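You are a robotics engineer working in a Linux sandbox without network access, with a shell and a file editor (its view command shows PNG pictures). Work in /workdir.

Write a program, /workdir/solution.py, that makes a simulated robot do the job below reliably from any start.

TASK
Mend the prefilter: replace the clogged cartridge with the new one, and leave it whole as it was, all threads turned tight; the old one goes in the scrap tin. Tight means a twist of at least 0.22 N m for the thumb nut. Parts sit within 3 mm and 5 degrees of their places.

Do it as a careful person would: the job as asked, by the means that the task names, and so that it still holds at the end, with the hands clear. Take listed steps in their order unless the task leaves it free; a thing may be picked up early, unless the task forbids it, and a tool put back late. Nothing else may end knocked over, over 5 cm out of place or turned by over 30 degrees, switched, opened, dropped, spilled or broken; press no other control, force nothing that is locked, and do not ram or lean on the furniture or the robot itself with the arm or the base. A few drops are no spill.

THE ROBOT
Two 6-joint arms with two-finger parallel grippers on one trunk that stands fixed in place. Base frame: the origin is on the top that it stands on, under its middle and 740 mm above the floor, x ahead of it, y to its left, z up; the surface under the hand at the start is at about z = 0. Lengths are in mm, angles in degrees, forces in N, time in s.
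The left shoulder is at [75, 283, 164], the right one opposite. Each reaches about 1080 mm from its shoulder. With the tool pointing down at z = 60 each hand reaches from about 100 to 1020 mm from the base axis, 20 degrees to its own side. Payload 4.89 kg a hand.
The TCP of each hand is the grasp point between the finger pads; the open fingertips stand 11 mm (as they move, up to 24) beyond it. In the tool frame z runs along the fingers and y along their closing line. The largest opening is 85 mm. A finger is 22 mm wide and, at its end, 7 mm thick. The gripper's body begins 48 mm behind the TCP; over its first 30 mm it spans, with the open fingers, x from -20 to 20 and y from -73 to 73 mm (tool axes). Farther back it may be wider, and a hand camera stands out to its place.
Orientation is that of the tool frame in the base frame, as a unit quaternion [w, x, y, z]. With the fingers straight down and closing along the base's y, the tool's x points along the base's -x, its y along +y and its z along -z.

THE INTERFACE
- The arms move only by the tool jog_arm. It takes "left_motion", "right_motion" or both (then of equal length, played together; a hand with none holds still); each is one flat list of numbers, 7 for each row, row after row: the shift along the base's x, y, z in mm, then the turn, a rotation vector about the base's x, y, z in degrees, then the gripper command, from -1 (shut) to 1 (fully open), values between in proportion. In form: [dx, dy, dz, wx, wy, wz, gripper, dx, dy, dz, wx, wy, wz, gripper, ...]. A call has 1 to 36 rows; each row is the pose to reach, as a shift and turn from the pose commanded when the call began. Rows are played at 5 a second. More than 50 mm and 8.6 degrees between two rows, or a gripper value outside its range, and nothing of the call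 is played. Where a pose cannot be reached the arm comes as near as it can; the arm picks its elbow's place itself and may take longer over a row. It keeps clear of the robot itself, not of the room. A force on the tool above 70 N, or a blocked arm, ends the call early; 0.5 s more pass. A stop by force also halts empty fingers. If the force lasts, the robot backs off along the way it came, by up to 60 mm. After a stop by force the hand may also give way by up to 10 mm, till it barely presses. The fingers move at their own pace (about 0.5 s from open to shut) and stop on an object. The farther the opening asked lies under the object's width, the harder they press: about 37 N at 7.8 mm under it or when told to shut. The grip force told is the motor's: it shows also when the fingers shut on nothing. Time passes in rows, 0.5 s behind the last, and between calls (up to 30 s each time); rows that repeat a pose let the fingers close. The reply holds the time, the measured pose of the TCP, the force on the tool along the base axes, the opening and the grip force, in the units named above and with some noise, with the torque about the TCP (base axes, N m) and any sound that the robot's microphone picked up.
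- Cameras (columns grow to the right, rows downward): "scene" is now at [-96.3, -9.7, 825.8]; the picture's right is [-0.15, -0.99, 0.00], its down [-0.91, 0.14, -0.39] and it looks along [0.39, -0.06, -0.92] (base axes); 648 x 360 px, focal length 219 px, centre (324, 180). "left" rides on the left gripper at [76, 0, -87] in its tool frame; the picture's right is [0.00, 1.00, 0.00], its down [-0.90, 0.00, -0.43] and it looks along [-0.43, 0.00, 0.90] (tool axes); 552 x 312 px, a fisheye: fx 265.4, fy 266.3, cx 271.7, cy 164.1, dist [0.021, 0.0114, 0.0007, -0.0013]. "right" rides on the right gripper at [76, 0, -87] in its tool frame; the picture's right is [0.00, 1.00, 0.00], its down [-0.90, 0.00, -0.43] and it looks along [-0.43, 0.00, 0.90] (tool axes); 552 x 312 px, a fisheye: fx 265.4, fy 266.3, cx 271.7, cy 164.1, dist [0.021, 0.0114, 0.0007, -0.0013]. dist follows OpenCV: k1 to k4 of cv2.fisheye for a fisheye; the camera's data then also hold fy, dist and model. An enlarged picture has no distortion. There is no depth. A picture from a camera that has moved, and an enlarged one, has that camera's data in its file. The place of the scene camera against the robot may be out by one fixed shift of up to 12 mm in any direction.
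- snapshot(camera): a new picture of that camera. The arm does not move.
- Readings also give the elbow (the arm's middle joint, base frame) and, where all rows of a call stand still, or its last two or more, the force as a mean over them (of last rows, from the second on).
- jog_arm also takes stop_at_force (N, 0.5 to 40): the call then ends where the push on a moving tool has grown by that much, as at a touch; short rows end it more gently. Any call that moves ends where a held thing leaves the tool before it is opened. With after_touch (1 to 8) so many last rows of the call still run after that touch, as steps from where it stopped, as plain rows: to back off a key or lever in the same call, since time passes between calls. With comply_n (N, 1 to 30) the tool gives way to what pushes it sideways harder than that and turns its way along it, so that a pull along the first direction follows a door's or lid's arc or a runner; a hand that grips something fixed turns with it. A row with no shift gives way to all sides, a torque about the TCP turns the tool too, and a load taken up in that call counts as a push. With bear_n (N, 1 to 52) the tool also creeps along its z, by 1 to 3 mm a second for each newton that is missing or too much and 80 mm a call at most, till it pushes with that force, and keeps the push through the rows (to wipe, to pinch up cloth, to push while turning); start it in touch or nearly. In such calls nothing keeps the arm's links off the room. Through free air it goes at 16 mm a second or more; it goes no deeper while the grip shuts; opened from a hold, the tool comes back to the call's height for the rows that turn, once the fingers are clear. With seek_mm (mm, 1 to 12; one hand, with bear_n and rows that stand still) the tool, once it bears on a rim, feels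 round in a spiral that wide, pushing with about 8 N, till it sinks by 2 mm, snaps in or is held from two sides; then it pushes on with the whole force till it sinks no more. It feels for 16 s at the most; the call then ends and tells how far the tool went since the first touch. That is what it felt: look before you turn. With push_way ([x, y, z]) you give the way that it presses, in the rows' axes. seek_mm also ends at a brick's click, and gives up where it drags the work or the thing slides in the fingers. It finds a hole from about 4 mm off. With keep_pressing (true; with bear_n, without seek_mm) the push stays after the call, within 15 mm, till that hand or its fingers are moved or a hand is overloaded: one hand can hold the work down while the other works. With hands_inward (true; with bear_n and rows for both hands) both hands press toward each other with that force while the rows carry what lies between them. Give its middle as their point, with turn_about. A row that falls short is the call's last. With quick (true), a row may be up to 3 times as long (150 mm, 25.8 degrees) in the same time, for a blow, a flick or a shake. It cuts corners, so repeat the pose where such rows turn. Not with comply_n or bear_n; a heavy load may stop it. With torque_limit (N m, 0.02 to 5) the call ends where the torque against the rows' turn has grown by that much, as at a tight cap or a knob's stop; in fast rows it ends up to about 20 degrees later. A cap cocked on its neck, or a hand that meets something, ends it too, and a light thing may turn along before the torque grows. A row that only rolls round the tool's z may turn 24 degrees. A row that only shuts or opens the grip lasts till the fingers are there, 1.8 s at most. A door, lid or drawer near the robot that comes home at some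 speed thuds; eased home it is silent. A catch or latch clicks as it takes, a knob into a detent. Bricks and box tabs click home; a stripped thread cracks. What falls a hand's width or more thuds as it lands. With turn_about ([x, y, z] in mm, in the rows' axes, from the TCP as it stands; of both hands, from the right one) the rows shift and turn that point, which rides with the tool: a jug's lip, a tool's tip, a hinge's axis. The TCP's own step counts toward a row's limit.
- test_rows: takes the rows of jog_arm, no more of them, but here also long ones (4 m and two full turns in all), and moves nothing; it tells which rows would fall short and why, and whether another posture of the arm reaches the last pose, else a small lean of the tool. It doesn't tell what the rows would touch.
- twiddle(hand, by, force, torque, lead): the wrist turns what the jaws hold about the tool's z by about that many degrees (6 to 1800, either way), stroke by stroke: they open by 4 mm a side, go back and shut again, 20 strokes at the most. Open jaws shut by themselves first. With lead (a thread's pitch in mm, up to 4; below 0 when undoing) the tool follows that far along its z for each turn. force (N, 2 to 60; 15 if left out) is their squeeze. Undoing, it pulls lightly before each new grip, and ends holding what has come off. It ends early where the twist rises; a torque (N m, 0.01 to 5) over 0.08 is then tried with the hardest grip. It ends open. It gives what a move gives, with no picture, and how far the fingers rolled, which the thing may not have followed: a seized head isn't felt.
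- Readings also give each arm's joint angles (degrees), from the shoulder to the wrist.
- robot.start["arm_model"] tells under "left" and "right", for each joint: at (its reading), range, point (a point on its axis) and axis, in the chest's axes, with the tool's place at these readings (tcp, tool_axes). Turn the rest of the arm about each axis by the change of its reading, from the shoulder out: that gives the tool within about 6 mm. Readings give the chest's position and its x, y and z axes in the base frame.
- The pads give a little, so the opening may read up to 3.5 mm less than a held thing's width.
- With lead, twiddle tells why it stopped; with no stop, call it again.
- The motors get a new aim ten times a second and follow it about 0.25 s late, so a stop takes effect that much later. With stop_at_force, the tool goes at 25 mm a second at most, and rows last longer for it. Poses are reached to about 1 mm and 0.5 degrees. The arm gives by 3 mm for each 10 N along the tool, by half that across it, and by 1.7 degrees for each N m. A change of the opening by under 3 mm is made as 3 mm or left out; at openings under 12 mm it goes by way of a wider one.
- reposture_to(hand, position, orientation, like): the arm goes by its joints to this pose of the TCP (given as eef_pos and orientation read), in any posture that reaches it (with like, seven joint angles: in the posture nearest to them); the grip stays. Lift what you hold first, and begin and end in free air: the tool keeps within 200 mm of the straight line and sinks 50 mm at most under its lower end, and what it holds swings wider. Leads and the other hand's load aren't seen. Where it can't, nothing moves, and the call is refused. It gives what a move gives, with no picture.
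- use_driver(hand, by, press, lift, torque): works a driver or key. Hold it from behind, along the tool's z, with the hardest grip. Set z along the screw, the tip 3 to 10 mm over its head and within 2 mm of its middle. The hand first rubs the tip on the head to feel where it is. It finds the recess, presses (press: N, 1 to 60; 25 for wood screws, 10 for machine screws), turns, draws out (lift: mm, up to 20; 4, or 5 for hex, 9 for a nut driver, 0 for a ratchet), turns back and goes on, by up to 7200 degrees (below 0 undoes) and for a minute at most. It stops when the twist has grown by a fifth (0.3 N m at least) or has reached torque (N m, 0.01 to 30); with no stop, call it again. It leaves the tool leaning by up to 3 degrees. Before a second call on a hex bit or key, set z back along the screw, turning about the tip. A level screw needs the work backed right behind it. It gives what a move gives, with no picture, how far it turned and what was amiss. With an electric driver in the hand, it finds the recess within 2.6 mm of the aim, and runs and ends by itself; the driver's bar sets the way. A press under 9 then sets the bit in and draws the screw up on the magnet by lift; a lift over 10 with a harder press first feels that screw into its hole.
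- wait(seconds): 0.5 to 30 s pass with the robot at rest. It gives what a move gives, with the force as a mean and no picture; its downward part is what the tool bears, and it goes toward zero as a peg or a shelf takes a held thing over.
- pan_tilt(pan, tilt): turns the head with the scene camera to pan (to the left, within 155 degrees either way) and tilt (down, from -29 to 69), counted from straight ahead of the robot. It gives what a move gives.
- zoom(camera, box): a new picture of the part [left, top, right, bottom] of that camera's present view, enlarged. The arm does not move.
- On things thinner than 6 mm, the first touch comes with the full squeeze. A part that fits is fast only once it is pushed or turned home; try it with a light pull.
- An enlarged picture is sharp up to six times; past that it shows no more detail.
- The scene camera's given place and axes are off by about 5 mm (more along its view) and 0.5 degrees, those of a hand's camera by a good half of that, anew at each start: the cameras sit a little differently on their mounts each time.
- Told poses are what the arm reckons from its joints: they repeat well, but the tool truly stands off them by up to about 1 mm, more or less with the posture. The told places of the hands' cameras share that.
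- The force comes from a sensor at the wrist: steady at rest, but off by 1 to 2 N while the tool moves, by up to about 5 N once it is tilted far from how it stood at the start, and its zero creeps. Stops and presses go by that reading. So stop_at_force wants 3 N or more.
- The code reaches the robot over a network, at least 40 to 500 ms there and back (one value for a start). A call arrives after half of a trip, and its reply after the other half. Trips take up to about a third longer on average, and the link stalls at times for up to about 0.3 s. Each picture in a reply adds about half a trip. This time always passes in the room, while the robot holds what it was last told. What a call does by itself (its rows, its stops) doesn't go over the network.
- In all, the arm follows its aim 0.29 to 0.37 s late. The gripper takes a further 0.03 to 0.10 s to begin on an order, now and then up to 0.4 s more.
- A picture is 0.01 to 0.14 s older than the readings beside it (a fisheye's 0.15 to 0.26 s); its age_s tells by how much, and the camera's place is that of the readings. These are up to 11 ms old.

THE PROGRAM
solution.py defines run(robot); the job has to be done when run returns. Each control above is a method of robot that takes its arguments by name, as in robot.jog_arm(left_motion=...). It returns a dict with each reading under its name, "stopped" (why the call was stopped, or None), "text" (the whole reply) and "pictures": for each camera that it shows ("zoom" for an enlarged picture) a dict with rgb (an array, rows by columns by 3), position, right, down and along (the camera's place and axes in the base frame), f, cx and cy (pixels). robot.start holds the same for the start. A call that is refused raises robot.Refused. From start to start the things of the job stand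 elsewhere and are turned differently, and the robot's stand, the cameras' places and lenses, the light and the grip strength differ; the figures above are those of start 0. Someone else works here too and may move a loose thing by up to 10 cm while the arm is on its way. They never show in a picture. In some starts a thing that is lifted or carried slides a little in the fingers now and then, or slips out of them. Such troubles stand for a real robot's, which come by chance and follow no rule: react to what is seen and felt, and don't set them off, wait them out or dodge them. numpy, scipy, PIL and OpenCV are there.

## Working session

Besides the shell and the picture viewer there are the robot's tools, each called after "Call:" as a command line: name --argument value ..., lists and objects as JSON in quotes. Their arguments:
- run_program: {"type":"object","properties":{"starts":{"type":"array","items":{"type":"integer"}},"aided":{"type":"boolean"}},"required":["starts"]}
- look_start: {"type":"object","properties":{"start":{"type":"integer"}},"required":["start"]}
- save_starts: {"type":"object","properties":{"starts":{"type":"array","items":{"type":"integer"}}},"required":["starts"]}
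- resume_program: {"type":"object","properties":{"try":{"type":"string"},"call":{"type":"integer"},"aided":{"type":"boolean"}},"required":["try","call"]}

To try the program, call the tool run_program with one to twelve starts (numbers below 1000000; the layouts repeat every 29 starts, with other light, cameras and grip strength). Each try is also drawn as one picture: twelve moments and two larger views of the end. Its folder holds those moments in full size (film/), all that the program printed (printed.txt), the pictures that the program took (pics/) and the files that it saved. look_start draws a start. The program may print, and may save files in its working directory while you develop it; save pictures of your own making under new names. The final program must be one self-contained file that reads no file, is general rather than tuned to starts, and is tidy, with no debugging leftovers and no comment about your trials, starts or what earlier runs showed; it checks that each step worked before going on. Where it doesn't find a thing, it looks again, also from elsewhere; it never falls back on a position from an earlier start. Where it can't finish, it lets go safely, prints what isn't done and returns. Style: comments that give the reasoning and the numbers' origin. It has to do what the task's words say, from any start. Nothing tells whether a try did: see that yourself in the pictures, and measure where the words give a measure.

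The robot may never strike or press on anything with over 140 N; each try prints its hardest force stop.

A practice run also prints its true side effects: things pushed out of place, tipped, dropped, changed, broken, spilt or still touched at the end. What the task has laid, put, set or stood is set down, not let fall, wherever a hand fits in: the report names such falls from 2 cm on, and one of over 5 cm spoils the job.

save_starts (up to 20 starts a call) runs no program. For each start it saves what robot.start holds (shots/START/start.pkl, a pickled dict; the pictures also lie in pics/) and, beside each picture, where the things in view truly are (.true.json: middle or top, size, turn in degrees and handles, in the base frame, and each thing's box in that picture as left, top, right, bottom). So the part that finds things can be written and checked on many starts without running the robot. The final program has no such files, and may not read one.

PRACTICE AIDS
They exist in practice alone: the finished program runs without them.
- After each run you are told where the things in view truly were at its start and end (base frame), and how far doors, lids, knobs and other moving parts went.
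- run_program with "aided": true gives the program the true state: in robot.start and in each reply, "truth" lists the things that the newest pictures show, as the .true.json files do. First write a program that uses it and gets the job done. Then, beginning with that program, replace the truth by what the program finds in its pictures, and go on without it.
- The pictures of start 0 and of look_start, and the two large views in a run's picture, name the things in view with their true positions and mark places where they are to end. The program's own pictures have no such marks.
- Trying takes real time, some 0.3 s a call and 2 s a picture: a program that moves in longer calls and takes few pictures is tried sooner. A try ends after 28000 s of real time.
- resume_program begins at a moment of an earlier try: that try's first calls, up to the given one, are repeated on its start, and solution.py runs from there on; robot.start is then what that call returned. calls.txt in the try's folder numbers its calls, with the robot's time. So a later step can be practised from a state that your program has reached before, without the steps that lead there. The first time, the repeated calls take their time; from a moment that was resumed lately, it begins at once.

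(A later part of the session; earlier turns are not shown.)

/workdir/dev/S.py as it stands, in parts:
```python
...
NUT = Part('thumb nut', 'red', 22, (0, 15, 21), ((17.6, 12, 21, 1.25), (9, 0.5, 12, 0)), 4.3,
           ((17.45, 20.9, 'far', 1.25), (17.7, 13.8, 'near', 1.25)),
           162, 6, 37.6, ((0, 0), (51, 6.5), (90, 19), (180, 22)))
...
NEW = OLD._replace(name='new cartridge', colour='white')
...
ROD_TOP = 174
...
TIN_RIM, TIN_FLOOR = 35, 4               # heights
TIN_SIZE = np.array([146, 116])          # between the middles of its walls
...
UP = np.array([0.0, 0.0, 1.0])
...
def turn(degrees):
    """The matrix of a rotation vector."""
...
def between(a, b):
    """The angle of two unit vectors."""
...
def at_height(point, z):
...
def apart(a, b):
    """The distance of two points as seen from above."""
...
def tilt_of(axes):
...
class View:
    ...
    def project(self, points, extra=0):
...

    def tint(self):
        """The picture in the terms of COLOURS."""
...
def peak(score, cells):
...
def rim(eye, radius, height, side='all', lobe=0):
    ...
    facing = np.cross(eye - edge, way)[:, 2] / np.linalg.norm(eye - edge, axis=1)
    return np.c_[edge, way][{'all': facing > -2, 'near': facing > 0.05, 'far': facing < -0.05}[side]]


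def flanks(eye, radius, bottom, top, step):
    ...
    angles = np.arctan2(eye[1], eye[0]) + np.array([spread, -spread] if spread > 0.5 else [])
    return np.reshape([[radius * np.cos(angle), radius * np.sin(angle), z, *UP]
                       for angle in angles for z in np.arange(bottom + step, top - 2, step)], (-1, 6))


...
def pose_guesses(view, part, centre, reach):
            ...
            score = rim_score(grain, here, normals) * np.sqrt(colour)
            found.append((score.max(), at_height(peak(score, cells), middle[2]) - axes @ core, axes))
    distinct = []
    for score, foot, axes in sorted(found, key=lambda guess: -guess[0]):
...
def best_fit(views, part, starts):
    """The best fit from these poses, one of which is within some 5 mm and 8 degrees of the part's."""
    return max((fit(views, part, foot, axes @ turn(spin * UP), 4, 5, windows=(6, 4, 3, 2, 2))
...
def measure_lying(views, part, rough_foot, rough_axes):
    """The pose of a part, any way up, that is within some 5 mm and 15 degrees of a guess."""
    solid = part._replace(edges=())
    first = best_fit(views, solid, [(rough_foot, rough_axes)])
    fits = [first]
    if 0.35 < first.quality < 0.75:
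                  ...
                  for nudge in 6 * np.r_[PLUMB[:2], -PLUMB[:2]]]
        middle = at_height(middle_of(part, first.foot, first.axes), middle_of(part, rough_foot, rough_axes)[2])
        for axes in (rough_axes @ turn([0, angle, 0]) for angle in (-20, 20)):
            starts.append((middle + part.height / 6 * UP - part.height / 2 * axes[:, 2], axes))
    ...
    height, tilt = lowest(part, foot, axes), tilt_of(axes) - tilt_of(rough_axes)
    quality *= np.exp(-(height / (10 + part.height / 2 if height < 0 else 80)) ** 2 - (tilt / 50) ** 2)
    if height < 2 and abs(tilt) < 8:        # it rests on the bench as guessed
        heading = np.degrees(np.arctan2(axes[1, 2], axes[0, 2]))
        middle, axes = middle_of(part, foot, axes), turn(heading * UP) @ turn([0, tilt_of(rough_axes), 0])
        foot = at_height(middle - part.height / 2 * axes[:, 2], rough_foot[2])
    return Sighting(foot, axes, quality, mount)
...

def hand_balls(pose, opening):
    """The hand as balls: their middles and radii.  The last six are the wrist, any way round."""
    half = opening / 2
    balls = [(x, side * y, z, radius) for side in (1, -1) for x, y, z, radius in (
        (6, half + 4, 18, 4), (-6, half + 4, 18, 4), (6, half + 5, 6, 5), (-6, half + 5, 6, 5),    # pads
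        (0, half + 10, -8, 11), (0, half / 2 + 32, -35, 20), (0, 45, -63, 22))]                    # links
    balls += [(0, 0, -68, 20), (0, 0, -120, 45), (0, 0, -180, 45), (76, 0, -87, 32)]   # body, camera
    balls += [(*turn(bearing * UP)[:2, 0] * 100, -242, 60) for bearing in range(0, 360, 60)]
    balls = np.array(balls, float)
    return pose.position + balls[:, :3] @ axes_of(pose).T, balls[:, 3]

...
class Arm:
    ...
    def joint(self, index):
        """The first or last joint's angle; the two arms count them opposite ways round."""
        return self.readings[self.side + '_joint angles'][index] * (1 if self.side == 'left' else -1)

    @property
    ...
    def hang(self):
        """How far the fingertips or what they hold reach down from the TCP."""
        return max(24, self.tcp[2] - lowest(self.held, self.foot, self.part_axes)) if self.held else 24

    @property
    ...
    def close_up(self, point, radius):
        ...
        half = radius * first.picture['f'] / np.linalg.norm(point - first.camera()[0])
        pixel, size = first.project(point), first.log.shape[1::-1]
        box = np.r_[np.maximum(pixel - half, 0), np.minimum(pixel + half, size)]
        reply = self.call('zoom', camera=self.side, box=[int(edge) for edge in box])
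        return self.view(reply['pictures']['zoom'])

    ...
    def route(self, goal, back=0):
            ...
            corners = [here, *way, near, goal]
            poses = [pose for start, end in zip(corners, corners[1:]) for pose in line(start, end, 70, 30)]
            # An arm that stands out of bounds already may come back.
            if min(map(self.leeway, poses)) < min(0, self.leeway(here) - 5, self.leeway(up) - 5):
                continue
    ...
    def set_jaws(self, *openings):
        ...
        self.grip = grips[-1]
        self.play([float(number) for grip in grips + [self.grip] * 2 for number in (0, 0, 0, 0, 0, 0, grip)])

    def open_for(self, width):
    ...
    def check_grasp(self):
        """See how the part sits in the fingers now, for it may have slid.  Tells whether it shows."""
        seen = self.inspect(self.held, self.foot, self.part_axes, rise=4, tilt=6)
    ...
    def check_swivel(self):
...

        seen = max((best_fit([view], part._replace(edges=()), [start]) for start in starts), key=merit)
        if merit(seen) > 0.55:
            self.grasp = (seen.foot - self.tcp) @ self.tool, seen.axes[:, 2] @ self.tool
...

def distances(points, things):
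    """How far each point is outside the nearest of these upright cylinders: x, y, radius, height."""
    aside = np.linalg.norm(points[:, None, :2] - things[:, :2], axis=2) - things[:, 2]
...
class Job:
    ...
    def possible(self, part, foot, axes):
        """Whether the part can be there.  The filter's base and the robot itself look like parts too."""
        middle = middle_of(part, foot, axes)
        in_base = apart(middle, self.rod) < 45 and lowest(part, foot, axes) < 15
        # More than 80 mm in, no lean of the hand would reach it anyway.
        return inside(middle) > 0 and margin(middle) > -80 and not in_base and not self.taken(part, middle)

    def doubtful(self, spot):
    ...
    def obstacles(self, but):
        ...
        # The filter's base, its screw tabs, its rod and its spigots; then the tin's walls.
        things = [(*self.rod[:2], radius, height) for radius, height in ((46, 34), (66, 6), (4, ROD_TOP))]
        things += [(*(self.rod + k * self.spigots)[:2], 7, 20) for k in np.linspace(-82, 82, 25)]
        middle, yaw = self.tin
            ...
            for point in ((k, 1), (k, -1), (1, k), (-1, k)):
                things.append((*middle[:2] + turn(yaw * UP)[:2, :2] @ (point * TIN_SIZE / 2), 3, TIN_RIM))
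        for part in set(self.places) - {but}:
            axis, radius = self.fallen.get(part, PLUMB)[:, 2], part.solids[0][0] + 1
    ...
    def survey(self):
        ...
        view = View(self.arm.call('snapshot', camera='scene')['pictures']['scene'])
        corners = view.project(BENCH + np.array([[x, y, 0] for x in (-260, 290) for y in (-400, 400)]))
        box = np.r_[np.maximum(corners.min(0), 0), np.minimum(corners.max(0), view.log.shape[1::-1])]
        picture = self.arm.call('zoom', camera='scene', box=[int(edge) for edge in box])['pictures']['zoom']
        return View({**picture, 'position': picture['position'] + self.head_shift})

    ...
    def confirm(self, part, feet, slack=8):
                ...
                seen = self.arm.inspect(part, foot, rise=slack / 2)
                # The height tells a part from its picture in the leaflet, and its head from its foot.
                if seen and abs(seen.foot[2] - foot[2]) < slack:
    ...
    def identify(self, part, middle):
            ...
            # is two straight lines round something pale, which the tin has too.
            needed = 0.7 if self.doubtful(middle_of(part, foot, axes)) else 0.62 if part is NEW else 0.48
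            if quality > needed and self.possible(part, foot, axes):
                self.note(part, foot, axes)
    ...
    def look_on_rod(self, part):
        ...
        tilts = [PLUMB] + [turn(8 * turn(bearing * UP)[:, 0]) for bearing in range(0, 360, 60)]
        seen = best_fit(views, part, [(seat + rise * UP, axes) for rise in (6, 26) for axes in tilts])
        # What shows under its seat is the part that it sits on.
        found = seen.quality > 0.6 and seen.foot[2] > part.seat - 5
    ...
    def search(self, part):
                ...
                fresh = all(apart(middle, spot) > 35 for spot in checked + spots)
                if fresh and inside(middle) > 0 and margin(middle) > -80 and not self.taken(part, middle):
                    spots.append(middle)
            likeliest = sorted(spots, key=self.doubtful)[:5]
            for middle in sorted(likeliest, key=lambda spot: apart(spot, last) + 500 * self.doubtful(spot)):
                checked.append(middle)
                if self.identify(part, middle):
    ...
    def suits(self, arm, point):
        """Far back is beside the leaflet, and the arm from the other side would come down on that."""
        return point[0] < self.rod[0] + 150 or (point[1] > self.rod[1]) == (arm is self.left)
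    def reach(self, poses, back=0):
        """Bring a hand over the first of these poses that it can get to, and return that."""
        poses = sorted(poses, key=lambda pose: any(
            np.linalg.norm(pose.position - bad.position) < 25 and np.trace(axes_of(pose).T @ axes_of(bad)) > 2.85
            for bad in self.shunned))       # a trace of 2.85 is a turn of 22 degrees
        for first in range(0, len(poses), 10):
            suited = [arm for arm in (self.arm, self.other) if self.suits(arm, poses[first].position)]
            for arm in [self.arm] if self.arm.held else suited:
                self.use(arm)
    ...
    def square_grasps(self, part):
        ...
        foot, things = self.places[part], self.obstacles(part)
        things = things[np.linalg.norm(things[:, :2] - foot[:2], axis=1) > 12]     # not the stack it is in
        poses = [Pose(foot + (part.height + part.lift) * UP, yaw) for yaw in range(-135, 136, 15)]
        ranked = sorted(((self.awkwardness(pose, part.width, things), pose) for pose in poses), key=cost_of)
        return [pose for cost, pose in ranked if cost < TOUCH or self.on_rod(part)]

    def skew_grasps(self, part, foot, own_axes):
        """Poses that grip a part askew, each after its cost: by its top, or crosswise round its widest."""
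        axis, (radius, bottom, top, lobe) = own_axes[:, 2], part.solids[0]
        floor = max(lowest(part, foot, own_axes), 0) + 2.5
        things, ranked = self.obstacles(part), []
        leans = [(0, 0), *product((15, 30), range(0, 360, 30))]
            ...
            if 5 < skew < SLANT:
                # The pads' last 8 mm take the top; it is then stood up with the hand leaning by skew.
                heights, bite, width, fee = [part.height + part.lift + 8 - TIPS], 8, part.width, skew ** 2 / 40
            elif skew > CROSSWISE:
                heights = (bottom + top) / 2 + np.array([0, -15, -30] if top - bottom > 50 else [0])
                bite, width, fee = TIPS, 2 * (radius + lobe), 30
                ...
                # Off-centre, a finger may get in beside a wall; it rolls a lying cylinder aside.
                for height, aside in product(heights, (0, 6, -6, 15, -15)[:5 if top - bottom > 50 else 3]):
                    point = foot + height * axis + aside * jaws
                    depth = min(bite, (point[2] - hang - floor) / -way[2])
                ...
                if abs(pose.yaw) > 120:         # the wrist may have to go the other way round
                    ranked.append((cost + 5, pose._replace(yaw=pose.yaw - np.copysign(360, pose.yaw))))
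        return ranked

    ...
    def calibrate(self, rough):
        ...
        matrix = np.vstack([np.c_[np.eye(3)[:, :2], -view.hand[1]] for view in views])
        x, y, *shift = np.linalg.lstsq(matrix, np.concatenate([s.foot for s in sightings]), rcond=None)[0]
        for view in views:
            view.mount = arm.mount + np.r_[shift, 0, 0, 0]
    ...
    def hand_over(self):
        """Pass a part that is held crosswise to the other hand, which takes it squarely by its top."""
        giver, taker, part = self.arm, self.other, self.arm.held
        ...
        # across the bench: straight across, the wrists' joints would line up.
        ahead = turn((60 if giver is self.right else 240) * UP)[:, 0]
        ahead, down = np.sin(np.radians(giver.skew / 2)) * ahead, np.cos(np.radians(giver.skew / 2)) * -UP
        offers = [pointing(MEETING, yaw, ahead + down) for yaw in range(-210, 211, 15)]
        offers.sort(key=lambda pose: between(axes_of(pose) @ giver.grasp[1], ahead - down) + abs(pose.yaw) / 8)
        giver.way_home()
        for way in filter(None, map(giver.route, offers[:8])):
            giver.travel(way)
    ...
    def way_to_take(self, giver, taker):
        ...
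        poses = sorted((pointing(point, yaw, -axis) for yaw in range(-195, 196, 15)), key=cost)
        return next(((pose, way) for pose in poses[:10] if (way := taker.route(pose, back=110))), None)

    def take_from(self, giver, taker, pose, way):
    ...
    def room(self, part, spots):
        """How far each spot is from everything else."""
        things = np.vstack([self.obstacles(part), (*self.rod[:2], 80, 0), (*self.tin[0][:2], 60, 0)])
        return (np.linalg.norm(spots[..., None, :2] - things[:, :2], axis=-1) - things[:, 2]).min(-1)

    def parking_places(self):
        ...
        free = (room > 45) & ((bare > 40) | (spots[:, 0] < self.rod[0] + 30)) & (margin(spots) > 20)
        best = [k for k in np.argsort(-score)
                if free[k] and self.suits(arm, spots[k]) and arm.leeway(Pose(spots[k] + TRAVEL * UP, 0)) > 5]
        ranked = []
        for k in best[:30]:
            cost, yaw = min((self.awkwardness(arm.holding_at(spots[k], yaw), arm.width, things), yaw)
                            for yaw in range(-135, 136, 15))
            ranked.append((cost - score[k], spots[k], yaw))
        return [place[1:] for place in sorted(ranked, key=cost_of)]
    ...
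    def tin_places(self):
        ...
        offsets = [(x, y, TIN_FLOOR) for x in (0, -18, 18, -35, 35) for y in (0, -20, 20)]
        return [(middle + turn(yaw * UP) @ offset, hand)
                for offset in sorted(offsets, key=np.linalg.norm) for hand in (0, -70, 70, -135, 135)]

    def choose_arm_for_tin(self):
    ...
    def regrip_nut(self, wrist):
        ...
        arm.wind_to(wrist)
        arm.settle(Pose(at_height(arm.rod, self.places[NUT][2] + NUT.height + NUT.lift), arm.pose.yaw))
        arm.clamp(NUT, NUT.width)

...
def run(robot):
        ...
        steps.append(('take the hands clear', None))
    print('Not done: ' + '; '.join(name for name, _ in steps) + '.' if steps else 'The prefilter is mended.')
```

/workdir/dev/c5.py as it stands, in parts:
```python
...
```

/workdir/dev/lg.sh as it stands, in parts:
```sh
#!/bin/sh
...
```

```bash
cd /workdir && cp dev/S.py /tmp/S_before.py && python - <<'EOF'
from dev.sub import *
sub(B, """    return np.c_[edge, way][{'all': facing > -2, 'near': facing > 0.05, 'far': facing < -0.05}[side]]
""", """    halves = {'all': slice(None), 'near': facing > 0.05, 'far': facing < -0.05}
    return np.c_[edge, way][halves[side]]
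""")
sub(B, """    return np.reshape([[radius * np.cos(angle), radius * np.sin(angle), z, *UP]
                       for angle in angles for z in np.arange(bottom + step, top - 2, step)], (-1, 6))
""", """    heights = np.arange(bottom + step, top - 2, step)
    return np.reshape([[radius * np.cos(angle), radius * np.sin(angle), z, *UP]
                       for angle in angles for z in heights], (-1, 6))
""")
sub(B, """            found.append((score.max(), at_height(peak(score, cells), middle[2]) - axes @ core, axes))
""", """            foot = at_height(peak(score, cells), middle[2]) - axes @ core
            found.append((score.max(), foot, axes))
""")
sub(B, '''"""The best fit from these poses, one of which is within some 5 mm and 8 degrees of the part's."""''',
       '''"""The best fit from these poses; one has to be within some 5 mm and 8 degrees of the part's."""''')
sub(B, """        middle = at_height(middle_of(part, first.foot, first.axes), middle_of(part, rough_foot, rough_axes)[2])
""", """        level = middle_of(part, rough_foot, rough_axes)[2]
        middle = at_height(middle_of(part, first.foot, first.axes), level)
""")
sub(B, """    quality *= np.exp(-(height / (10 + part.height / 2 if height < 0 else 80)) ** 2 - (tilt / 50) ** 2)
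""", """    slack = 10 + part.height / 2 if height < 0 else 80
    quality *= np.exp(-(height / slack) ** 2 - (tilt / 50) ** 2)
""")
sub(B, """        middle, axes = middle_of(part, foot, axes), turn(heading * UP) @ turn([0, tilt_of(rough_axes), 0])
""", """        middle = middle_of(part, foot, axes)
        axes = turn(heading * UP) @ turn([0, tilt_of(rough_axes), 0])
""")
sub(C, """    balls = [(x, side * y, z, radius) for side in (1, -1) for x, y, z, radius in (
        (6, half + 4, 18, 4), (-6, half + 4, 18, 4), (6, half + 5, 6, 5), (-6, half + 5, 6, 5),    # pads
        (0, half + 10, -8, 11), (0, half / 2 + 32, -35, 20), (0, 45, -63, 22))]                    # links
    balls += [(0, 0, -68, 20), (0, 0, -120, 45), (0, 0, -180, 45), (76, 0, -87, 32)]   # body, camera
    balls += [(*turn(bearing * UP)[:2, 0] * 100, -242, 60) for bearing in range(0, 360, 60)]
    balls = np.array(balls, float)
""", """    pad = [(6, half + 4, 18, 4), (-6, half + 4, 18, 4), (6, half + 5, 6, 5), (-6, half + 5, 6, 5)]
    links = [(0, half + 10, -8, 11), (0, half / 2 + 32, -35, 20), (0, 45, -63, 22)]
    fingers = [(x, side * y, z, radius) for side in (1, -1) for x, y, z, radius in pad + links]
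    body, camera = [(0, 0, -68, 20), (0, 0, -120, 45), (0, 0, -180, 45)], [(76, 0, -87, 32)]
    wrist = [(*turn(bearing * UP)[:2, 0] * 100, -242, 60) for bearing in range(0, 360, 60)]
    balls = np.array(fingers + body + camera + wrist, float)
""")
sub(C, """        return self.readings[self.side + '_joint angles'][index] * (1 if self.side == 'left' else -1)
""", """        angle = self.readings[self.side + '_joint angles'][index]
        return angle if self.side == 'left' else -angle
""")
sub(C, """        return max(24, self.tcp[2] - lowest(self.held, self.foot, self.part_axes)) if self.held else 24
""", """        load = self.tcp[2] - lowest(self.held, self.foot, self.part_axes) if self.held else 0
        return max(load, 24)
""")
sub(C, """            poses = [pose for start, end in zip(corners, corners[1:]) for pose in line(start, end, 70, 30)]
""", """            poses = [pose for start, end in zip(corners, corners[1:])
                     for pose in line(start, end, 70, 30)]
""")
sub(C, """        self.play([float(number) for grip in grips + [self.grip] * 2 for number in (0, 0, 0, 0, 0, 0, grip)])
""", """        self.play([float(number) for grip in grips + [self.grip] * 2 for number in [0] * 6 + [grip]])
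""")
sub(C, """        self.play([float(number) for grip in grips + [self.grip] * 2 for number in [0] * 6 + [grip]])
""", """        rows = [(0, 0, 0, 0, 0, 0, grip) for grip in grips + [self.grip] * 2]
        self.play([float(number) for row in rows for number in row])
""")
sub(C, '''"""See how the part sits in the fingers now, for it may have slid.  Tells whether it shows."""''',
       '''"""See how the part sits in the fingers, for it may have slid.  Tells whether it shows."""''')
sub(C, """        seen = max((best_fit([view], part._replace(edges=()), [start]) for start in starts), key=merit)
""", """        solid = part._replace(edges=())
        seen = max((best_fit([view], solid, [start]) for start in starts), key=merit)
""")
sub(D, '''"""How far each point is outside the nearest of these upright cylinders: x, y, radius, height."""''',
       '''"""How far each point is outside the nearest upright cylinder: x, y, radius, height."""''')
sub(D, '''"""Whether the part can be there.  The filter's base and the robot itself look like parts too."""
        middle = middle_of(part, foot, axes)
        in_base = apart(middle, self.rod) < 45 and lowest(part, foot, axes) < 15
        # More than 80 mm in, no lean of the hand would reach it anyway.
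        return inside(middle) > 0 and margin(middle) > -80 and not in_base and not self.taken(part, middle)
''', '''"""Whether the part can be there: the filter's base looks like a part too."""
        middle = middle_of(part, foot, axes)
        in_base = apart(middle, self.rod) < 45 and lowest(part, foot, axes) < 15
        return worth_a_look(middle) and not in_base and not self.taken(part, middle)
''')
sub(D, '''def distances(points, things):''', '''def worth_a_look(spot):
    """More than 80 mm past that margin is the robot itself, and no lean of the hand gets there."""
    return inside(spot) > 0 and margin(spot) > -80


def distances(points, things):''')
sub(D, "if fresh and inside(middle) > 0 and margin(middle) > -80 and not self.taken(part, middle):",
       "if fresh and worth_a_look(middle) and not self.taken(part, middle):")
sub(D, """        things = [(*self.rod[:2], radius, height) for radius, height in ((46, 34), (66, 6), (4, ROD_TOP))]
""", """        things = [(*self.rod[:2], *size) for size in ((46, 34), (66, 6), (4, ROD_TOP))]
""")
sub(D, """                things.append((*middle[:2] + turn(yaw * UP)[:2, :2] @ (point * TIN_SIZE / 2), 3, TIN_RIM))
""", """                x, y = middle[:2] + turn(yaw * UP)[:2, :2] @ (point * TIN_SIZE / 2)
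                things.append((x, y, 3, TIN_RIM))
""")
sub(D, """        corners = view.project(BENCH + np.array([[x, y, 0] for x in (-260, 290) for y in (-400, 400)]))
        box = np.r_[np.maximum(corners.min(0), 0), np.minimum(corners.max(0), view.log.shape[1::-1])]
        picture = self.arm.call('zoom', camera='scene', box=[int(edge) for edge in box])['pictures']['zoom']
""", """        corners = view.project(BENCH + list(product((-260, 290), (-400, 400), [0])))
        box = view.box(corners.min(0), corners.max(0))
        picture = self.arm.call('zoom', camera='scene', box=box)['pictures']['zoom']
""")
sub(B, '''    def tint(self):''', '''    def box(self, low, high):
        """The part of the picture between two corners, as zoom takes it."""
        edges = np.r_[np.maximum(low, 0), np.minimum(high, self.log.shape[1::-1])]
        return [int(edge) for edge in edges]

    def tint(self):''')
sub(C, """        pixel, size = first.project(point), first.log.shape[1::-1]
        box = np.r_[np.maximum(pixel - half, 0), np.minimum(pixel + half, size)]
        reply = self.call('zoom', camera=self.side, box=[int(edge) for edge in box])
""", """        pixel = first.project(point)
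        reply = self.call('zoom', camera=self.side, box=first.box(pixel - half, pixel + half))
""")
sub(D, "# The height tells a part from its picture in the leaflet, and its head from its foot.",
       "# The height tells a part from its picture in the leaflet, and head from foot.")
sub(D, """            needed = 0.7 if self.doubtful(middle_of(part, foot, axes)) else 0.62 if part is NEW else 0.48
""", """            needed = 0.62 if part is NEW else 0.48
            if self.doubtful(middle_of(part, foot, axes)):
                needed = 0.7
""")
sub(D, """        seen = best_fit(views, part, [(seat + rise * UP, axes) for rise in (6, 26) for axes in tilts])
""", """        seen = best_fit(views, part, product((seat + 6 * UP, seat + 26 * UP), tilts))
""")
sub(D, """            for middle in sorted(likeliest, key=lambda spot: apart(spot, last) + 500 * self.doubtful(spot)):
""", """            likeliest.sort(key=lambda spot: apart(spot, last) + 500 * self.doubtful(spot))
            for middle in likeliest:
""")
sub(D, '''"""Far back is beside the leaflet, and the arm from the other side would come down on that."""''',
       '''"""Far back is beside the leaflet: the arm from the other side would come down on that."""''')
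sub(D, """        poses = sorted(poses, key=lambda pose: any(
            np.linalg.norm(pose.position - bad.position) < 25 and np.trace(axes_of(pose).T @ axes_of(bad)) > 2.85
            for bad in self.shunned))       # a trace of 2.85 is a turn of 22 degrees
        for first in range(0, len(poses), 10):
            suited = [arm for arm in (self.arm, self.other) if self.suits(arm, poses[first].position)]
""", """        poses = sorted(poses, key=lambda pose: any(alike(pose, bad) for bad in self.shunned))
        for first in range(0, len(poses), 10):
            point = poses[first].position
            suited = [arm for arm in (self.arm, self.other) if self.suits(arm, point)]
""")
sub(C, '''def hand_balls(pose, opening):''', '''def alike(a, b):
    """Whether two poses are within 25 mm and 22 degrees."""
    angle = np.degrees(Rotation.from_matrix(axes_of(a).T @ axes_of(b)).magnitude())
    return np.linalg.norm(a.position - b.position) < 25 and angle < 22


def hand_balls(pose, opening):''')
sub(D, """        things = things[np.linalg.norm(things[:, :2] - foot[:2], axis=1) > 12]     # not the stack it is in
        poses = [Pose(foot + (part.height + part.lift) * UP, yaw) for yaw in range(-135, 136, 15)]
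        ranked = sorted(((self.awkwardness(pose, part.width, things), pose) for pose in poses), key=cost_of)
        return [pose for cost, pose in ranked if cost < TOUCH or self.on_rod(part)]
""", """        things = things[np.linalg.norm(things[:, :2] - foot[:2], axis=1) > 12]     # not its stack
        poses = [Pose(foot + (part.height + part.lift) * UP, yaw) for yaw in range(-135, 136, 15)]
        ranked = [(self.awkwardness(pose, part.width, things), pose) for pose in poses]
        ranked.sort(key=cost_of)
        return [pose for cost, pose in ranked if cost < TOUCH or self.on_rod(part)]
""")
sub(D, '''"""Poses that grip a part askew, each after its cost: by its top, or crosswise round its widest."""''',
       '''"""Poses that grip a part askew, each after its cost: by its top, or crosswise."""''')
sub(D, """                # The pads' last 8 mm take the top; it is then stood up with the hand leaning by skew.
                heights, bite, width, fee = [part.height + part.lift + 8 - TIPS], 8, part.width, skew ** 2 / 40
            elif skew > CROSSWISE:
""", """                # The pads' last 8 mm take the top; the hand then leans by skew to stand it up.
                heights = [part.height + part.lift + 8 - TIPS]
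                bite, width, fee = 8, part.width, skew ** 2 / 40
            elif skew > CROSSWISE:
""")
sub(D, """                for height, aside in product(heights, (0, 6, -6, 15, -15)[:5 if top - bottom > 50 else 3]):
""", """                for height, aside in product(heights, (0, 6, -6, 15, -15) if tall else (0, 6, -6)):
""")
sub(D, "np.array([0, -15, -30] if top - bottom > 50 else [0])", "np.array([0, -15, -30] if tall else [0])")
sub(D, """        floor = max(lowest(part, foot, own_axes), 0) + 2.5
""", """        floor, tall = max(lowest(part, foot, own_axes), 0) + 2.5, top - bottom > 50
""")
sub(D, """                    ranked.append((cost + 5, pose._replace(yaw=pose.yaw - np.copysign(360, pose.yaw))))
""", """                    yaw = pose.yaw - np.copysign(360, pose.yaw)
                    ranked.append((cost + 5, pose._replace(yaw=yaw)))
""")
sub(D, """        x, y, *shift = np.linalg.lstsq(matrix, np.concatenate([s.foot for s in sightings]), rcond=None)[0]
""", """        feet = np.concatenate([seen.foot for seen in sightings])
        x, y, *shift = np.linalg.lstsq(matrix, feet, rcond=None)[0]
""")
sub(D, '''"""Pass a part that is held crosswise to the other hand, which takes it squarely by its top."""''',
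       '''"""Pass a part that is held crosswise to the other hand, which takes it by its top."""''')
sub(D, """        ahead = turn((60 if giver is self.right else 240) * UP)[:, 0]
        ahead, down = np.sin(np.radians(giver.skew / 2)) * ahead, np.cos(np.radians(giver.skew / 2)) * -UP
""", """        lean = np.radians(giver.skew / 2)
        ahead = np.sin(lean) * turn((60 if giver is self.right else 240) * UP)[:, 0]
        down = np.cos(lean) * -UP
""")
sub(D, """        offers.sort(key=lambda pose: between(axes_of(pose) @ giver.grasp[1], ahead - down) + abs(pose.yaw) / 8)
""", """        offers.sort(key=lambda pose: between(axes_of(pose) @ giver.grasp[1], ahead - down)
                    + abs(pose.yaw) / 8)
""")
sub(D, """        return next(((pose, way) for pose in poses[:10] if (way := taker.route(pose, back=110))), None)
""", """        for pose in poses[:10]:
            if way := taker.route(pose, back=110):
                return pose, way
        return None
""")
sub(D, """        things = np.vstack([self.obstacles(part), (*self.rod[:2], 80, 0), (*self.tin[0][:2], 60, 0)])
        return (np.linalg.norm(spots[..., None, :2] - things[:, :2], axis=-1) - things[:, 2]).min(-1)
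""", """        filled = (*self.rod[:2], 80, 0), (*self.tin[0][:2], 60, 0)      # the base and the tin
        things = np.vstack([self.obstacles(part), *filled])
        gaps = np.linalg.norm(spots[..., None, :2] - things[:, :2], axis=-1) - things[:, 2]
        return gaps.min(-1)
""")
sub(D, """        best = [k for k in np.argsort(-score)
                if free[k] and self.suits(arm, spots[k]) and arm.leeway(Pose(spots[k] + TRAVEL * UP, 0)) > 5]
""", """        best = [k for k in np.argsort(-score) if free[k] and self.suits(arm, spots[k])
                and arm.leeway(Pose(spots[k] + TRAVEL * UP, 0)) > 5]
""")
sub(D, """            cost, yaw = min((self.awkwardness(arm.holding_at(spots[k], yaw), arm.width, things), yaw)
                            for yaw in range(-135, 136, 15))
""", """            poses = [arm.holding_at(spots[k], yaw) for yaw in range(-135, 136, 15)]
            cost, yaw = min((self.awkwardness(pose, arm.width, things), pose.yaw) for pose in poses)
""")
sub(D, """        return [(middle + turn(yaw * UP) @ offset, hand)
                for offset in sorted(offsets, key=np.linalg.norm) for hand in (0, -70, 70, -135, 135)]
""", """        spots = [middle + turn(yaw * UP) @ offset for offset in sorted(offsets, key=np.linalg.norm)]
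        return list(product(spots, (0, -70, 70, -135, 135)))
""")
sub(D, """        arm.settle(Pose(at_height(arm.rod, self.places[NUT][2] + NUT.height + NUT.lift), arm.pose.yaw))
""", """        height = self.places[NUT][2] + NUT.height + NUT.lift
        arm.settle(Pose(at_height(arm.rod, height), arm.pose.yaw))
""")
sub(D, """    print('Not done: ' + '; '.join(name for name, _ in steps) + '.' if steps else 'The prefilter is mended.')
""", """    undone = '; '.join(name for name, _ in steps)
    print(f'Not done: {undone}.' if undone else 'The prefilter is mended.')
""")
EOF
for f in src/*.py; do awk -v f=$(basename $f | cut -c1) 'length>100{print f":"NR": "$0}' $f; done; dev/mk.sh; python -c "import solution as s, numpy as np, itertools as i; print(s.BENCH + list(i.product((-260, 290), (-400, 400), [0])))"; echo '_SEED=4; _N=2; _SPAN=(150,450)' > dev/c5.py && dev/mk.sh dev/dbg.py dev/c5.py dev/x5.py
```

```text
[[  70. -420.    0.]
 [  70.  380.    0.]
 [ 620. -420.    0.]
 [ 620.  380.    0.]]
```

Call:
run_program --starts '[245,246,247,248,249,250,251,252,253,254,256,257]' --aided true

```text
start 245: the program ran to its end; ended at 888 s after 461 calls; force stops 0; side effects: none; picture: runs/040_start245/film.png
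truly, at the start (base frame, mm): new cartridge middle [221.0, -22.0, 48.0], turned -177.0 degrees; sealing disc middle [340.0, 120.0, 130.0], turned -90.0 degrees; filter housing middle [340.0, 120.0, 94.0], turned -90.0 degrees; thumb nut middle [340.0, 120.0, 173.0], turned -90.0 degrees; clogged cartridge middle [340.0, 120.0, 74.0], turned -90.0 degrees; scrap top [355.0, -175.0, 4.0], turned -99.0 degrees; leaflet middle [578.0, 245.0, 133.0], turned -105.0 degrees
truly, at the end (base frame, mm): new cartridge middle [339.0, 120.0, 74.0], turned -177.0 degrees; sealing disc middle [340.0, 119.0, 130.0], turned -93.0 degrees; filter housing middle [339.0, 120.0, 94.0], turned 68.0 degrees; thumb nut middle [340.0, 120.0, 173.0], turned 46.0 degrees; clogged cartridge middle [352.0, -175.0, 52.0], turned -90.0 degrees; scrap top [355.0, -175.0, 4.0], turned -99.0 degrees
Mishap: the housing slipped out of the fingers.
The prefilter is mended.

start 246: the program ran to its end; ended at 952 s after 511 calls; force stops 0; side effects: none; picture: runs/040_start246/film.png
truly, at the start (base frame, mm): new cartridge middle [402.0, -134.0, 48.0], turned -44.0 degrees; sealing disc middle [340.0, 20.0, 130.0], turned -90.0 degrees; filter housing middle [340.0, 20.0, 94.0], turned -90.0 degrees; thumb nut middle [340.0, 20.0, 173.0], turned -90.0 degrees; clogged cartridge middle [340.0, 20.0, 74.0], turned -90.0 degrees; scrap top [224.0, -313.0, 4.0], turned -61.0 degrees; leaflet middle [591.0, -23.0, 133.0], turned -96.0 degrees
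truly, at the end (base frame, mm): new cartridge middle [340.0, 19.0, 74.0], turned -44.0 degrees; sealing disc middle [339.0, 20.0, 130.0], turned -10.0 degrees; filter housing middle [340.0, 19.0, 94.0], turned -60.0 degrees; thumb nut middle [340.0, 20.0, 173.0], turned -31.0 degrees; clogged cartridge middle [220.0, -315.0, 52.0], turned -160.0 degrees; scrap top [224.0, -313.0, 4.0], turned -61.0 degrees
Mishap: the housing slipped out of the fingers.
Mishap: the sealing disc slipped out of the fingers.
Mishap: the housing slipped out of the fingers.
The prefilter is mended.

start 247: the program ran to its end; ended at 939 s after 547 calls; force stops 0; side effects: none; picture: runs/040_start247/film.png
truly, at the start (base frame, mm): new cartridge middle [399.0, -120.0, 48.0], turned -16.0 degrees; sealing disc middle [340.0, 20.0, 130.0], turned -90.0 degrees; filter housing middle [340.0, 20.0, 94.0], turned -90.0 degrees; thumb nut middle [340.0, 20.0, 173.0], turned -90.0 degrees; clogged cartridge middle [340.0, 20.0, 74.0], turned -90.0 degrees; scrap top [368.0, -309.0, 4.0], turned -56.0 degrees; scrap tin middle [368.0, -309.0, 18.0], turned -56.0 degrees
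truly, at the end (base frame, mm): new cartridge middle [339.0, 20.0, 74.0], turned 163.0 degrees; sealing disc middle [340.0, 20.0, 130.0], turned -90.0 degrees; filter housing middle [339.0, 20.0, 94.0], turned -90.0 degrees; thumb nut middle [340.0, 20.0, 173.0], turned -33.0 degrees; clogged cartridge middle [365.0, -308.0, 52.0], turned -91.0 degrees; scrap top [368.0, -309.0, 4.0], turned -56.0 degrees
Mishap: the new cartridge slipped out of the fingers.
Mishap: regripped.
The prefilter is mended.

start 248: the program ran to its end; ended at 1318 s after 594 calls; force stops 0; side effects: none; picture: runs/040_start248/film.png
truly, at the start (base frame, mm): new cartridge middle [123.0, 30.0, 48.0], turned -175.0 degrees; sealing disc middle [340.0, 120.0, 130.0], turned -90.0 degrees; filter housing middle [340.0, 120.0, 94.0], turned -90.0 degrees; thumb nut middle [340.0, 120.0, 173.0], turned -90.0 degrees; clogged cartridge middle [340.0, 120.0, 74.0], turned -90.0 degrees; scrap top [418.0, -70.0, 4.0], turned 7.0 degrees; leaflet middle [656.0, 61.0, 133.0], turned -90.0 degrees; scrap tin middle [418.0, -70.0, 18.0], turned 7.0 degrees
truly, at the end (base frame, mm): 
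Mishap: the housing slipped out of the fingers.
Mishap: the new cartridge slipped out of the fingers.
Mishap: the housing slipped out of the fingers.
Mishap: the thumb nut slipped out of the fingers.
Mishap: the jaws shut to 0.0 mm, which is not the thumb nut.
Mishap: the jaws shut to 47.5 mm, which is not the thumb nut.
Mishap: the jaws shut to 46.4 mm, which is not the thumb nut.
Mishap: the jaws shut to 45.5 mm, which is not the thumb nut.
Mishap: the jaws shut to 46.9 mm, which is not the thumb nut.
Mishap: the jaws shut to 47.5 mm, which is not the thumb nut.
Mishap: the fingers met something beside the thumb nut.
Not done: screw the thumb nut tight; leave the clogged cartridge in the scrap tin.

start 249: the program ran to its end; ended at 1006 s after 546 calls; force stops 0; side effects: none; picture: runs/040_start249/film.png
truly, at the start (base frame, mm): new cartridge middle [149.0, -56.0, 48.0], turned -118.0 degrees; sealing disc middle [290.0, 70.0, 130.0], turned -90.0 degrees; filter housing middle [290.0, 70.0, 94.0], turned -90.0 degrees; thumb nut middle [290.0, 70.0, 173.0], turned -90.0 degrees; clogged cartridge middle [290.0, 70.0, 74.0], turned -90.0 degrees; scrap top [235.0, -251.0, 4.0], turned -88.0 degrees; leaflet middle [511.0, -28.0, 133.0], turned -88.0 degrees
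truly, at the end (base frame, mm): new cartridge middle [290.0, 70.0, 74.0], turned -118.0 degrees; sealing disc middle [290.0, 70.0, 130.0], turned -90.0 degrees; filter housing middle [290.0, 69.0, 94.0], turned -90.0 degrees; thumb nut middle [290.0, 70.0, 173.0], turned 165.0 degrees; clogged cartridge middle [231.0, -252.0, 52.0], turned -90.0 degrees; scrap top [235.0, -251.0, 4.0], turned -88.0 degrees
Mishap: the sealing disc slipped out of the fingers.
Mishap: regripped.
The prefilter is mended.

start 250: the program ran to its end; ended at 1064 s after 578 calls; force stops 0; side effects: none; picture: runs/040_start250/film.png
truly, at the start (base frame, mm): new cartridge middle [299.0, 3.0, 48.0], turned 95.0 degrees; sealing disc middle [340.0, 120.0, 130.0], turned -90.0 degrees; filter housing middle [340.0, 120.0, 94.0], turned -90.0 degrees; thumb nut middle [340.0, 120.0, 173.0], turned -90.0 degrees; clogged cartridge middle [340.0, 120.0, 74.0], turned -90.0 degrees; scrap top [352.0, -220.0, 4.0], turned -71.0 degrees; leaflet middle [617.0, 110.0, 133.0], turned -102.0 degrees; scrap tin middle [352.0, -220.0, 18.0], turned -71.0 degrees
truly, at the end (base frame, mm): 
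Mishap: the thumb nut slipped out of the fingers.
Mishap: the new cartridge slipped out of the fingers.
Mishap: the new cartridge slipped out of the fingers.
Mishap: the housing slipped out of the fingers.
The prefilter is mended.

start 251: the program ran to its end; ended at 810 s after 472 calls; force stops 0; side effects: none; picture: runs/040_start251/film.png
truly, at the start (base frame, mm): new cartridge middle [448.0, 181.0, 48.0], turned -123.0 degrees; sealing disc middle [340.0, 120.0, 130.0], turned -90.0 degrees; filter housing middle [340.0, 120.0, 94.0], turned -90.0 degrees; thumb nut middle [340.0, 120.0, 173.0], turned -90.0 degrees; clogged cartridge middle [340.0, 120.0, 74.0], turned -90.0 degrees; scrap top [319.0, -145.0, 4.0], turned -100.0 degrees; leaflet middle [671.0, 64.0, 133.0], turned -88.0 degrees; scrap tin middle [319.0, -145.0, 18.0], turned -100.0 degrees
truly, at the end (base frame, mm): new cartridge middle [340.0, 120.0, 74.0], turned 135.0 degrees; sealing disc middle [340.0, 119.0, 130.0], turned -90.0 degrees; filter housing middle [340.0, 119.0, 94.0], turned -90.0 degrees; thumb nut middle [340.0, 120.0, 173.0], turned 44.0 degrees; clogged cartridge middle [315.0, -147.0, 52.0], turned -76.0 degrees; scrap top [319.0, -145.0, 4.0], turned -100.0 degrees
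Mishap: the sealing disc slipped out of the fingers.
Mishap: the new cartridge slipped out of the fingers.
The prefilter is mended.

start 252: the program ran to its end; ended at 986 s after 575 calls; force stops 0; side effects: none; picture: runs/040_start252/film.png
truly, at the start (base frame, mm): new cartridge middle [258.0, 47.0, 48.0], turned 116.0 degrees; sealing disc middle [340.0, 120.0, 130.0], turned -90.0 degrees; filter housing middle [340.0, 120.0, 94.0], turned -90.0 degrees; thumb nut middle [340.0, 120.0, 173.0], turned -90.0 degrees; clogged cartridge middle [340.0, 120.0, 74.0], turned -90.0 degrees; scrap top [428.0, -68.0, 4.0], turned -62.0 degrees; scrap tin middle [428.0, -68.0, 18.0], turned -62.0 degrees; leaflet middle [682.0, 201.0, 133.0], turned -89.0 degrees
truly, at the end (base frame, mm): new cartridge middle [341.0, 120.0, 74.0], turned 111.0 degrees; sealing disc middle [340.0, 120.0, 130.0], turned -105.0 degrees; filter housing middle [340.0, 121.0, 94.0], turned -61.0 degrees; thumb nut middle [340.0, 120.0, 173.0], turned 44.0 degrees; clogged cartridge middle [426.0, -67.0, 52.0], turned -91.0 degrees; scrap top [428.0, -68.0, 4.0], turned -62.0 degrees
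Mishap: the sealing disc slipped out of the fingers.
Mishap: the housing slipped out of the fingers.
The prefilter is mended.

start 253: the program ran to its end; ended at 847 s after 461 calls; force stops 0; side effects: none; picture: runs/040_start253/film.png
truly, at the start (base frame, mm): new cartridge middle [161.0, 101.0, 48.0], turned -24.0 degrees; sealing disc middle [290.0, 120.0, 130.0], turned -90.0 degrees; filter housing middle [290.0, 120.0, 94.0], turned -90.0 degrees; thumb nut middle [290.0, 120.0, 173.0], turned -90.0 degrees; clogged cartridge middle [290.0, 120.0, 74.0], turned -90.0 degrees; scrap top [346.0, -226.0, 4.0], turned -60.0 degrees; leaflet middle [594.0, 266.0, 133.0], turned -84.0 degrees; scrap tin middle [346.0, -226.0, 18.0], turned -60.0 degrees
truly, at the end (base frame, mm): new cartridge middle [290.0, 120.0, 74.0], turned -24.0 degrees; sealing disc middle [290.0, 120.0, 130.0], turned -52.0 degrees; filter housing middle [290.0, 119.0, 94.0], turned -89.0 degrees; thumb nut middle [290.0, 120.0, 173.0], turned -30.0 degrees; clogged cartridge middle [343.0, -229.0, 52.0], turned -90.0 degrees; scrap top [346.0, -226.0, 4.0], turned -60.0 degrees
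Mishap: the housing slipped out of the fingers.
Mishap: the sealing disc slipped out of the fingers.
The prefilter is mended.

start 254: the program ran to its end; ended at 843 s after 2670 calls; force stops 0; side effects: none; picture: runs/040_start254/film.png
truly, at the start (base frame, mm): new cartridge middle [265.0, -74.0, 48.0], turned 55.0 degrees; sealing disc middle [290.0, 120.0, 130.0], turned -90.0 degrees; filter housing middle [290.0, 120.0, 94.0], turned -90.0 degrees; thumb nut middle [290.0, 120.0, 173.0], turned -90.0 degrees; clogged cartridge middle [290.0, 120.0, 74.0], turned -90.0 degrees; scrap top [368.0, -228.0, 4.0], turned -93.0 degrees; leaflet middle [521.0, 272.0, 133.0], turned -82.0 degrees; scrap tin middle [368.0, -228.0, 18.0], turned -93.0 degrees
truly, at the end (base frame, mm): new cartridge middle [85.0, -235.0, 24.0], turned 140.0 degrees; sealing disc middle [348.0, 272.0, 9.0], turned -90.0 degrees; filter housing middle [179.0, -2.0, 68.0], turned -90.0 degrees; thumb nut middle [390.0, -24.0, 11.0], turned -118.0 degrees; clogged cartridge middle [366.0, -227.0, 52.0], turned -90.0 degrees; scrap top [368.0, -228.0, 4.0], turned -93.0 degrees; leaflet middle [521.0, 272.0, 133.0], turned -82.0 degrees
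Mishap: the new cartridge slipped out of the fingers.
Mishap: the new cartridge is out of reach.
Mishap: the new cartridge is out of reach.
Mishap: the new cartridge is out of reach.
Mishap: the new cartridge is out of reach.
Mishap: the new cartridge is out of reach.
Mishap: the new cartridge is out of reach.
Mishap: the new cartridge is out of reach.
Not done: fit the new cartridge; fit the sealing disc; fit the housing; screw the thumb nut tight; leave the clogged cartridge in the scrap tin.

start 256: the program ran to its end; ended at 815 s after 459 calls; force stops 0; side effects: rf clogged was dropped, not set down; picture: runs/040_start256/film.png
truly, at the start (base frame, mm): new cartridge middle [259.0, -35.0, 48.0], turned -133.0 degrees; sealing disc middle [340.0, 70.0, 130.0], turned -90.0 degrees; filter housing middle [340.0, 70.0, 94.0], turned -90.0 degrees; thumb nut middle [340.0, 70.0, 173.0], turned -90.0 degrees; clogged cartridge middle [340.0, 70.0, 74.0], turned -90.0 degrees; scrap top [352.0, -173.0, 4.0], turned -91.0 degrees; leaflet middle [607.0, 84.0, 133.0], turned -104.0 degrees; scrap tin middle [352.0, -173.0, 18.0], turned -91.0 degrees
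truly, at the end (base frame, mm): new cartridge middle [341.0, 70.0, 74.0], turned -135.0 degrees; sealing disc middle [340.0, 70.0, 130.0], turned -91.0 degrees; filter housing middle [340.0, 70.0, 94.0], turned -90.0 degrees; thumb nut middle [340.0, 70.0, 173.0], turned -26.0 degrees; clogged cartridge middle [351.0, -173.0, 52.0], turned -90.0 degrees; scrap top [352.0, -173.0, 4.0], turned -91.0 degrees
Mishap: the sealing disc slipped out of the fingers.
Mishap: the clogged cartridge slipped out of the fingers.
The prefilter is mended.

start 257: the program ran to its end; ended at 1108 s after 639 calls; force stops 0; side effects: none; picture: runs/040_start257/film.png
truly, at the start (base frame, mm): new cartridge middle [333.0, -173.0, 48.0], turned -127.0 degrees; sealing disc middle [340.0, 20.0, 130.0], turned -90.0 degrees; filter housing middle [340.0, 20.0, 94.0], turned -90.0 degrees; thumb nut middle [340.0, 20.0, 173.0], turned -90.0 degrees; clogged cartridge middle [340.0, 20.0, 74.0], turned -90.0 degrees; scrap top [131.0, -165.0, 4.0], turned -2.0 degrees; leaflet middle [643.0, 158.0, 133.0], turned -80.0 degrees
truly, at the end (base frame, mm): new cartridge middle [340.0, 20.0, 74.0], turned -133.0 degrees; sealing disc middle [340.0, 20.0, 130.0], turned -90.0 degrees; filter housing middle [339.0, 20.0, 94.0], turned -91.0 degrees; thumb nut middle [340.0, 20.0, 173.0], turned 103.0 degrees; clogged cartridge middle [131.0, -166.0, 52.0], turned -99.0 degrees; scrap top [131.0, -165.0, 4.0], turned -2.0 degrees
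Mishap: the left arm fell short of [ 129. -165.   96.].
Mishap: the new cartridge slipped out of the fingers.
Mishap: the thumb nut slipped out of the fingers.
The prefilter is mended.
```

```bash
cd /workdir && dev/lg.sh 040_start256 "DROP clogged" 22 200; echo; dev/lg.sh 040_start257 "scrap left" 16 200; echo; grep -E "DROP|left the tool" runs/040_start248/log.txt | cut -c1-200;  dev/lg.sh 040_start248 "thumb nut slipped" 40 200
```

```text
[394 #214] DROP clogged cartridge [ 349.3 -171.6 195. ] 0.0
[394 #214] PRINT Mishap: the clogged cartridge slipped out of the fingers.
[394 #214] SAVED 233
[397 #216] search left clogged cartridge
[412 #223] identified True | [ 350.5 -151.6 47.5] t0 q0.79 | [ 343.4 -129. 24. ] t90 q0.50 | [ 387.2 -149.8 27.9] t88 q0.43 ([351.0, -151.0, 52.0], 4.0, -90.0, 0)
[412 #223] put_on left new cartridge
[418 #224] reach left P([256.5 -35. 102. ] yaw 0 lean 0) 0 of 19
[427 #231] grip left new cartridge
[436 #237] clamp left new cartridge 47.9
[438 #238] fit_on_rod left
[460 #249] put_on left sealing disc
[465 #251] reach left P([409.8 334. 30. ] yaw 0 lean 0) 0 of 19
[477 #257] grip left sealing disc
[485 #262] clamp left sealing disc 22.0
[487 #263] fit_on_rod left
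[506 #273] put_on left housing
[511 #275] reach left P([178.6 83.2 146. ] yaw 0 lean 0) 0 of 19
[518 #281] grip left housing
[528 #288] clamp left housing 36.1
[531 #289] fit_on_rod left
[552 #299] fasten left
[557 #301] reach left P([387.7 231.3 28. ] yaw 0 lean 0) 0 of 19

[414 #209] scrap left
[428 #211] reach left P([ 142.5 -168.5 106.2] yaw 0 lean 0) 10 of 75
[430 #213] reach left P([ 129. -165.5 106.2] yaw 0 lean 0) 0 of 75
[430 #214] set_down left [ 129. -165.5 4. ] 0
[444 #219] PRINT Mishap: the left arm fell short of [ 129. -165. 96.].
[444 #219] SAVED 276
[454 #222] reach left P([389.6 292. 102.3] yaw 0 lean 0) 0 of 30
[454 #224] set_down left [390. 292. 0.] 0
[472 #231] put_on left new cartridge
[478 #233] reach left P([ 333. -176. 102.] yaw 0 lean 0) 0 of 19
[488 #239] grip left new cartridge
[499 #246] clamp left new cartridge 47.9
[502 #247] fit_on_rod left
[517 #253] DROP new cartridge [339.6 19.9 132.8] 0.0
[517 #253] PRINT Mishap: the new cartridge slipped out of the fingers.
[517 #253] SAVED 313

[343 #163]    stop stopped in row 21 (left hand): the held thing left the tool; the commanded pose is now the measured one {'stop_at_force': 10} [243.4 -23.3 241.7] yaw 0.0 [0.1, 0.4, -0.5] ([244.0, -
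[531 #237] DROP new cartridge [187.7  56.1 195.8] 0.0
[807 #342]    stop stopped in row 5 (left hand): the held thing left the tool; the commanded pose is now the measured one {} [243.3 -23.5 212.1] yaw 0.2 [0.0, 0.2, -1.4] ([244.0, -23.0, 68.0], 0.0, -9
[946 #399] DROP thumb nut [340.1 119.9 194.9] 0.0
[946 #399] PRINT Mishap: the thumb nut slipped out of the fingers.
[946 #399] SAVED 448
[950 #401] search left thumb nut
[950 #401] look_on_rod left thumb nut
[958 #406] on rod False [340.1 119.9 0. ] (0.42721931627926624, 12.427575424901466) ([410.0, 271.0, 11.0], 0.0, -121.0, 0)
[978 #413] identified True | [409.8 -85.2 23.1] t90 q0.53 | [424.8 -96.5 21. ] t90 q0.51 | [416.7 -63.3 11. ] t0 q0.45 ([410.0, 271.0, 11.0], 0.0, -121.0, 0)
[978 #413] fasten left
[978 #413] search left thumb nut
[993 #417] identified True | [426.9 -97.1 21.6] t90 q0.54 | [413.6 -61.1 17.8] t51 q0.53 | [419.1 -62.8 19. ] t90 q0.47 ([410.0, 271.0, 11.0], 0.0, -121.0, 0)
[993 #417] grip_askew left thumb nut
[1001 #418] reach left P([ 415.2 -108.9 43.5] yaw -94 lean 30) 0 of 44
[1025 #426] PRINT Mishap: the jaws shut to 0.0 mm, which is not the thumb nut.
[1025 #426] SAVED 483
[1028 #427] fasten left
[1028 #427] search left thumb nut
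[1038 #431] identified True | [ 423.8 -129.9 22.1] t97 q0.64 | [413.5 -73. 16.4] t50 q0.52 | [439. -89.8 19. ] t90 q0.52 ([410.0, 271.0, 11.0], 0.0, -121.0, 0)
[1038 #431] grip_askew left thumb nut
[1048 #432] reach left P([410.4 -73.9 32.5] yaw 38 lean 30) 0 of 32
[1072 #440] PRINT Mishap: the jaws shut to 47.5 mm, which is not the thumb nut.
[1072 #440] SAVED 500
[1075 #441] fasten left
[1075 #441] search left thumb nut
[1084 #445] identified True | [433. -65.2 11. ] t0 q0.51 | [451.7 -69.2 19. ] t90 q0.45 | [430.7 -51.4 28. ] t87 q0.44 ([410.0, 271.0, 11.0], 0.0, -121.0, 0)
[1084 #445] reach left None None of 0
[1084 #445] grip_askew left thumb nut
[1094 #446] reach left P([440.2 -61. 32. ] yaw 30 lean 30) 0 of 66
[1117 #454] PRINT Mishap: the jaws shut to 46.4 mm, which is not the thumb nut.
[1117 #454] SAVED 517
[1120 #455] fasten left
[1120 #455] reach left None None of 0
[1120 #455] search left thumb nut
[1137 #462] identified True | [443.6 -63.5 23.4] t48 q0.51 | [428.8 -87.8 19. ] t90 q0.50 | [446.9 -68.3 19. ] t90 q0.46 ([410.0, 271.0, 11.0], 0.0, -121.0, 0)
[1137 #462] grip_askew left thumb nut
[1146 #463] reach left P([445.8 -61.5 39. ] yaw -156 lean 30) 1 of 30
[1169 #471] PRINT Mishap: the jaws shut to 45.5 mm, which is not the thumb nut.
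[1169 #471] SAVED 538
[1172 #472] fasten left
[1172 #472] search left thumb nut
[1184 #476] identified True | [416.1 -64.8 10.5] t42 q0.50 | [429.3 -68.6 11. ] t0 q0.48 | [425.4 -62.5 19. ] t90 q0.48 ([410.0, 271.0, 11.0], 0.0, -121.0, 0)
[1184 #476] grip_askew left thumb nut
```

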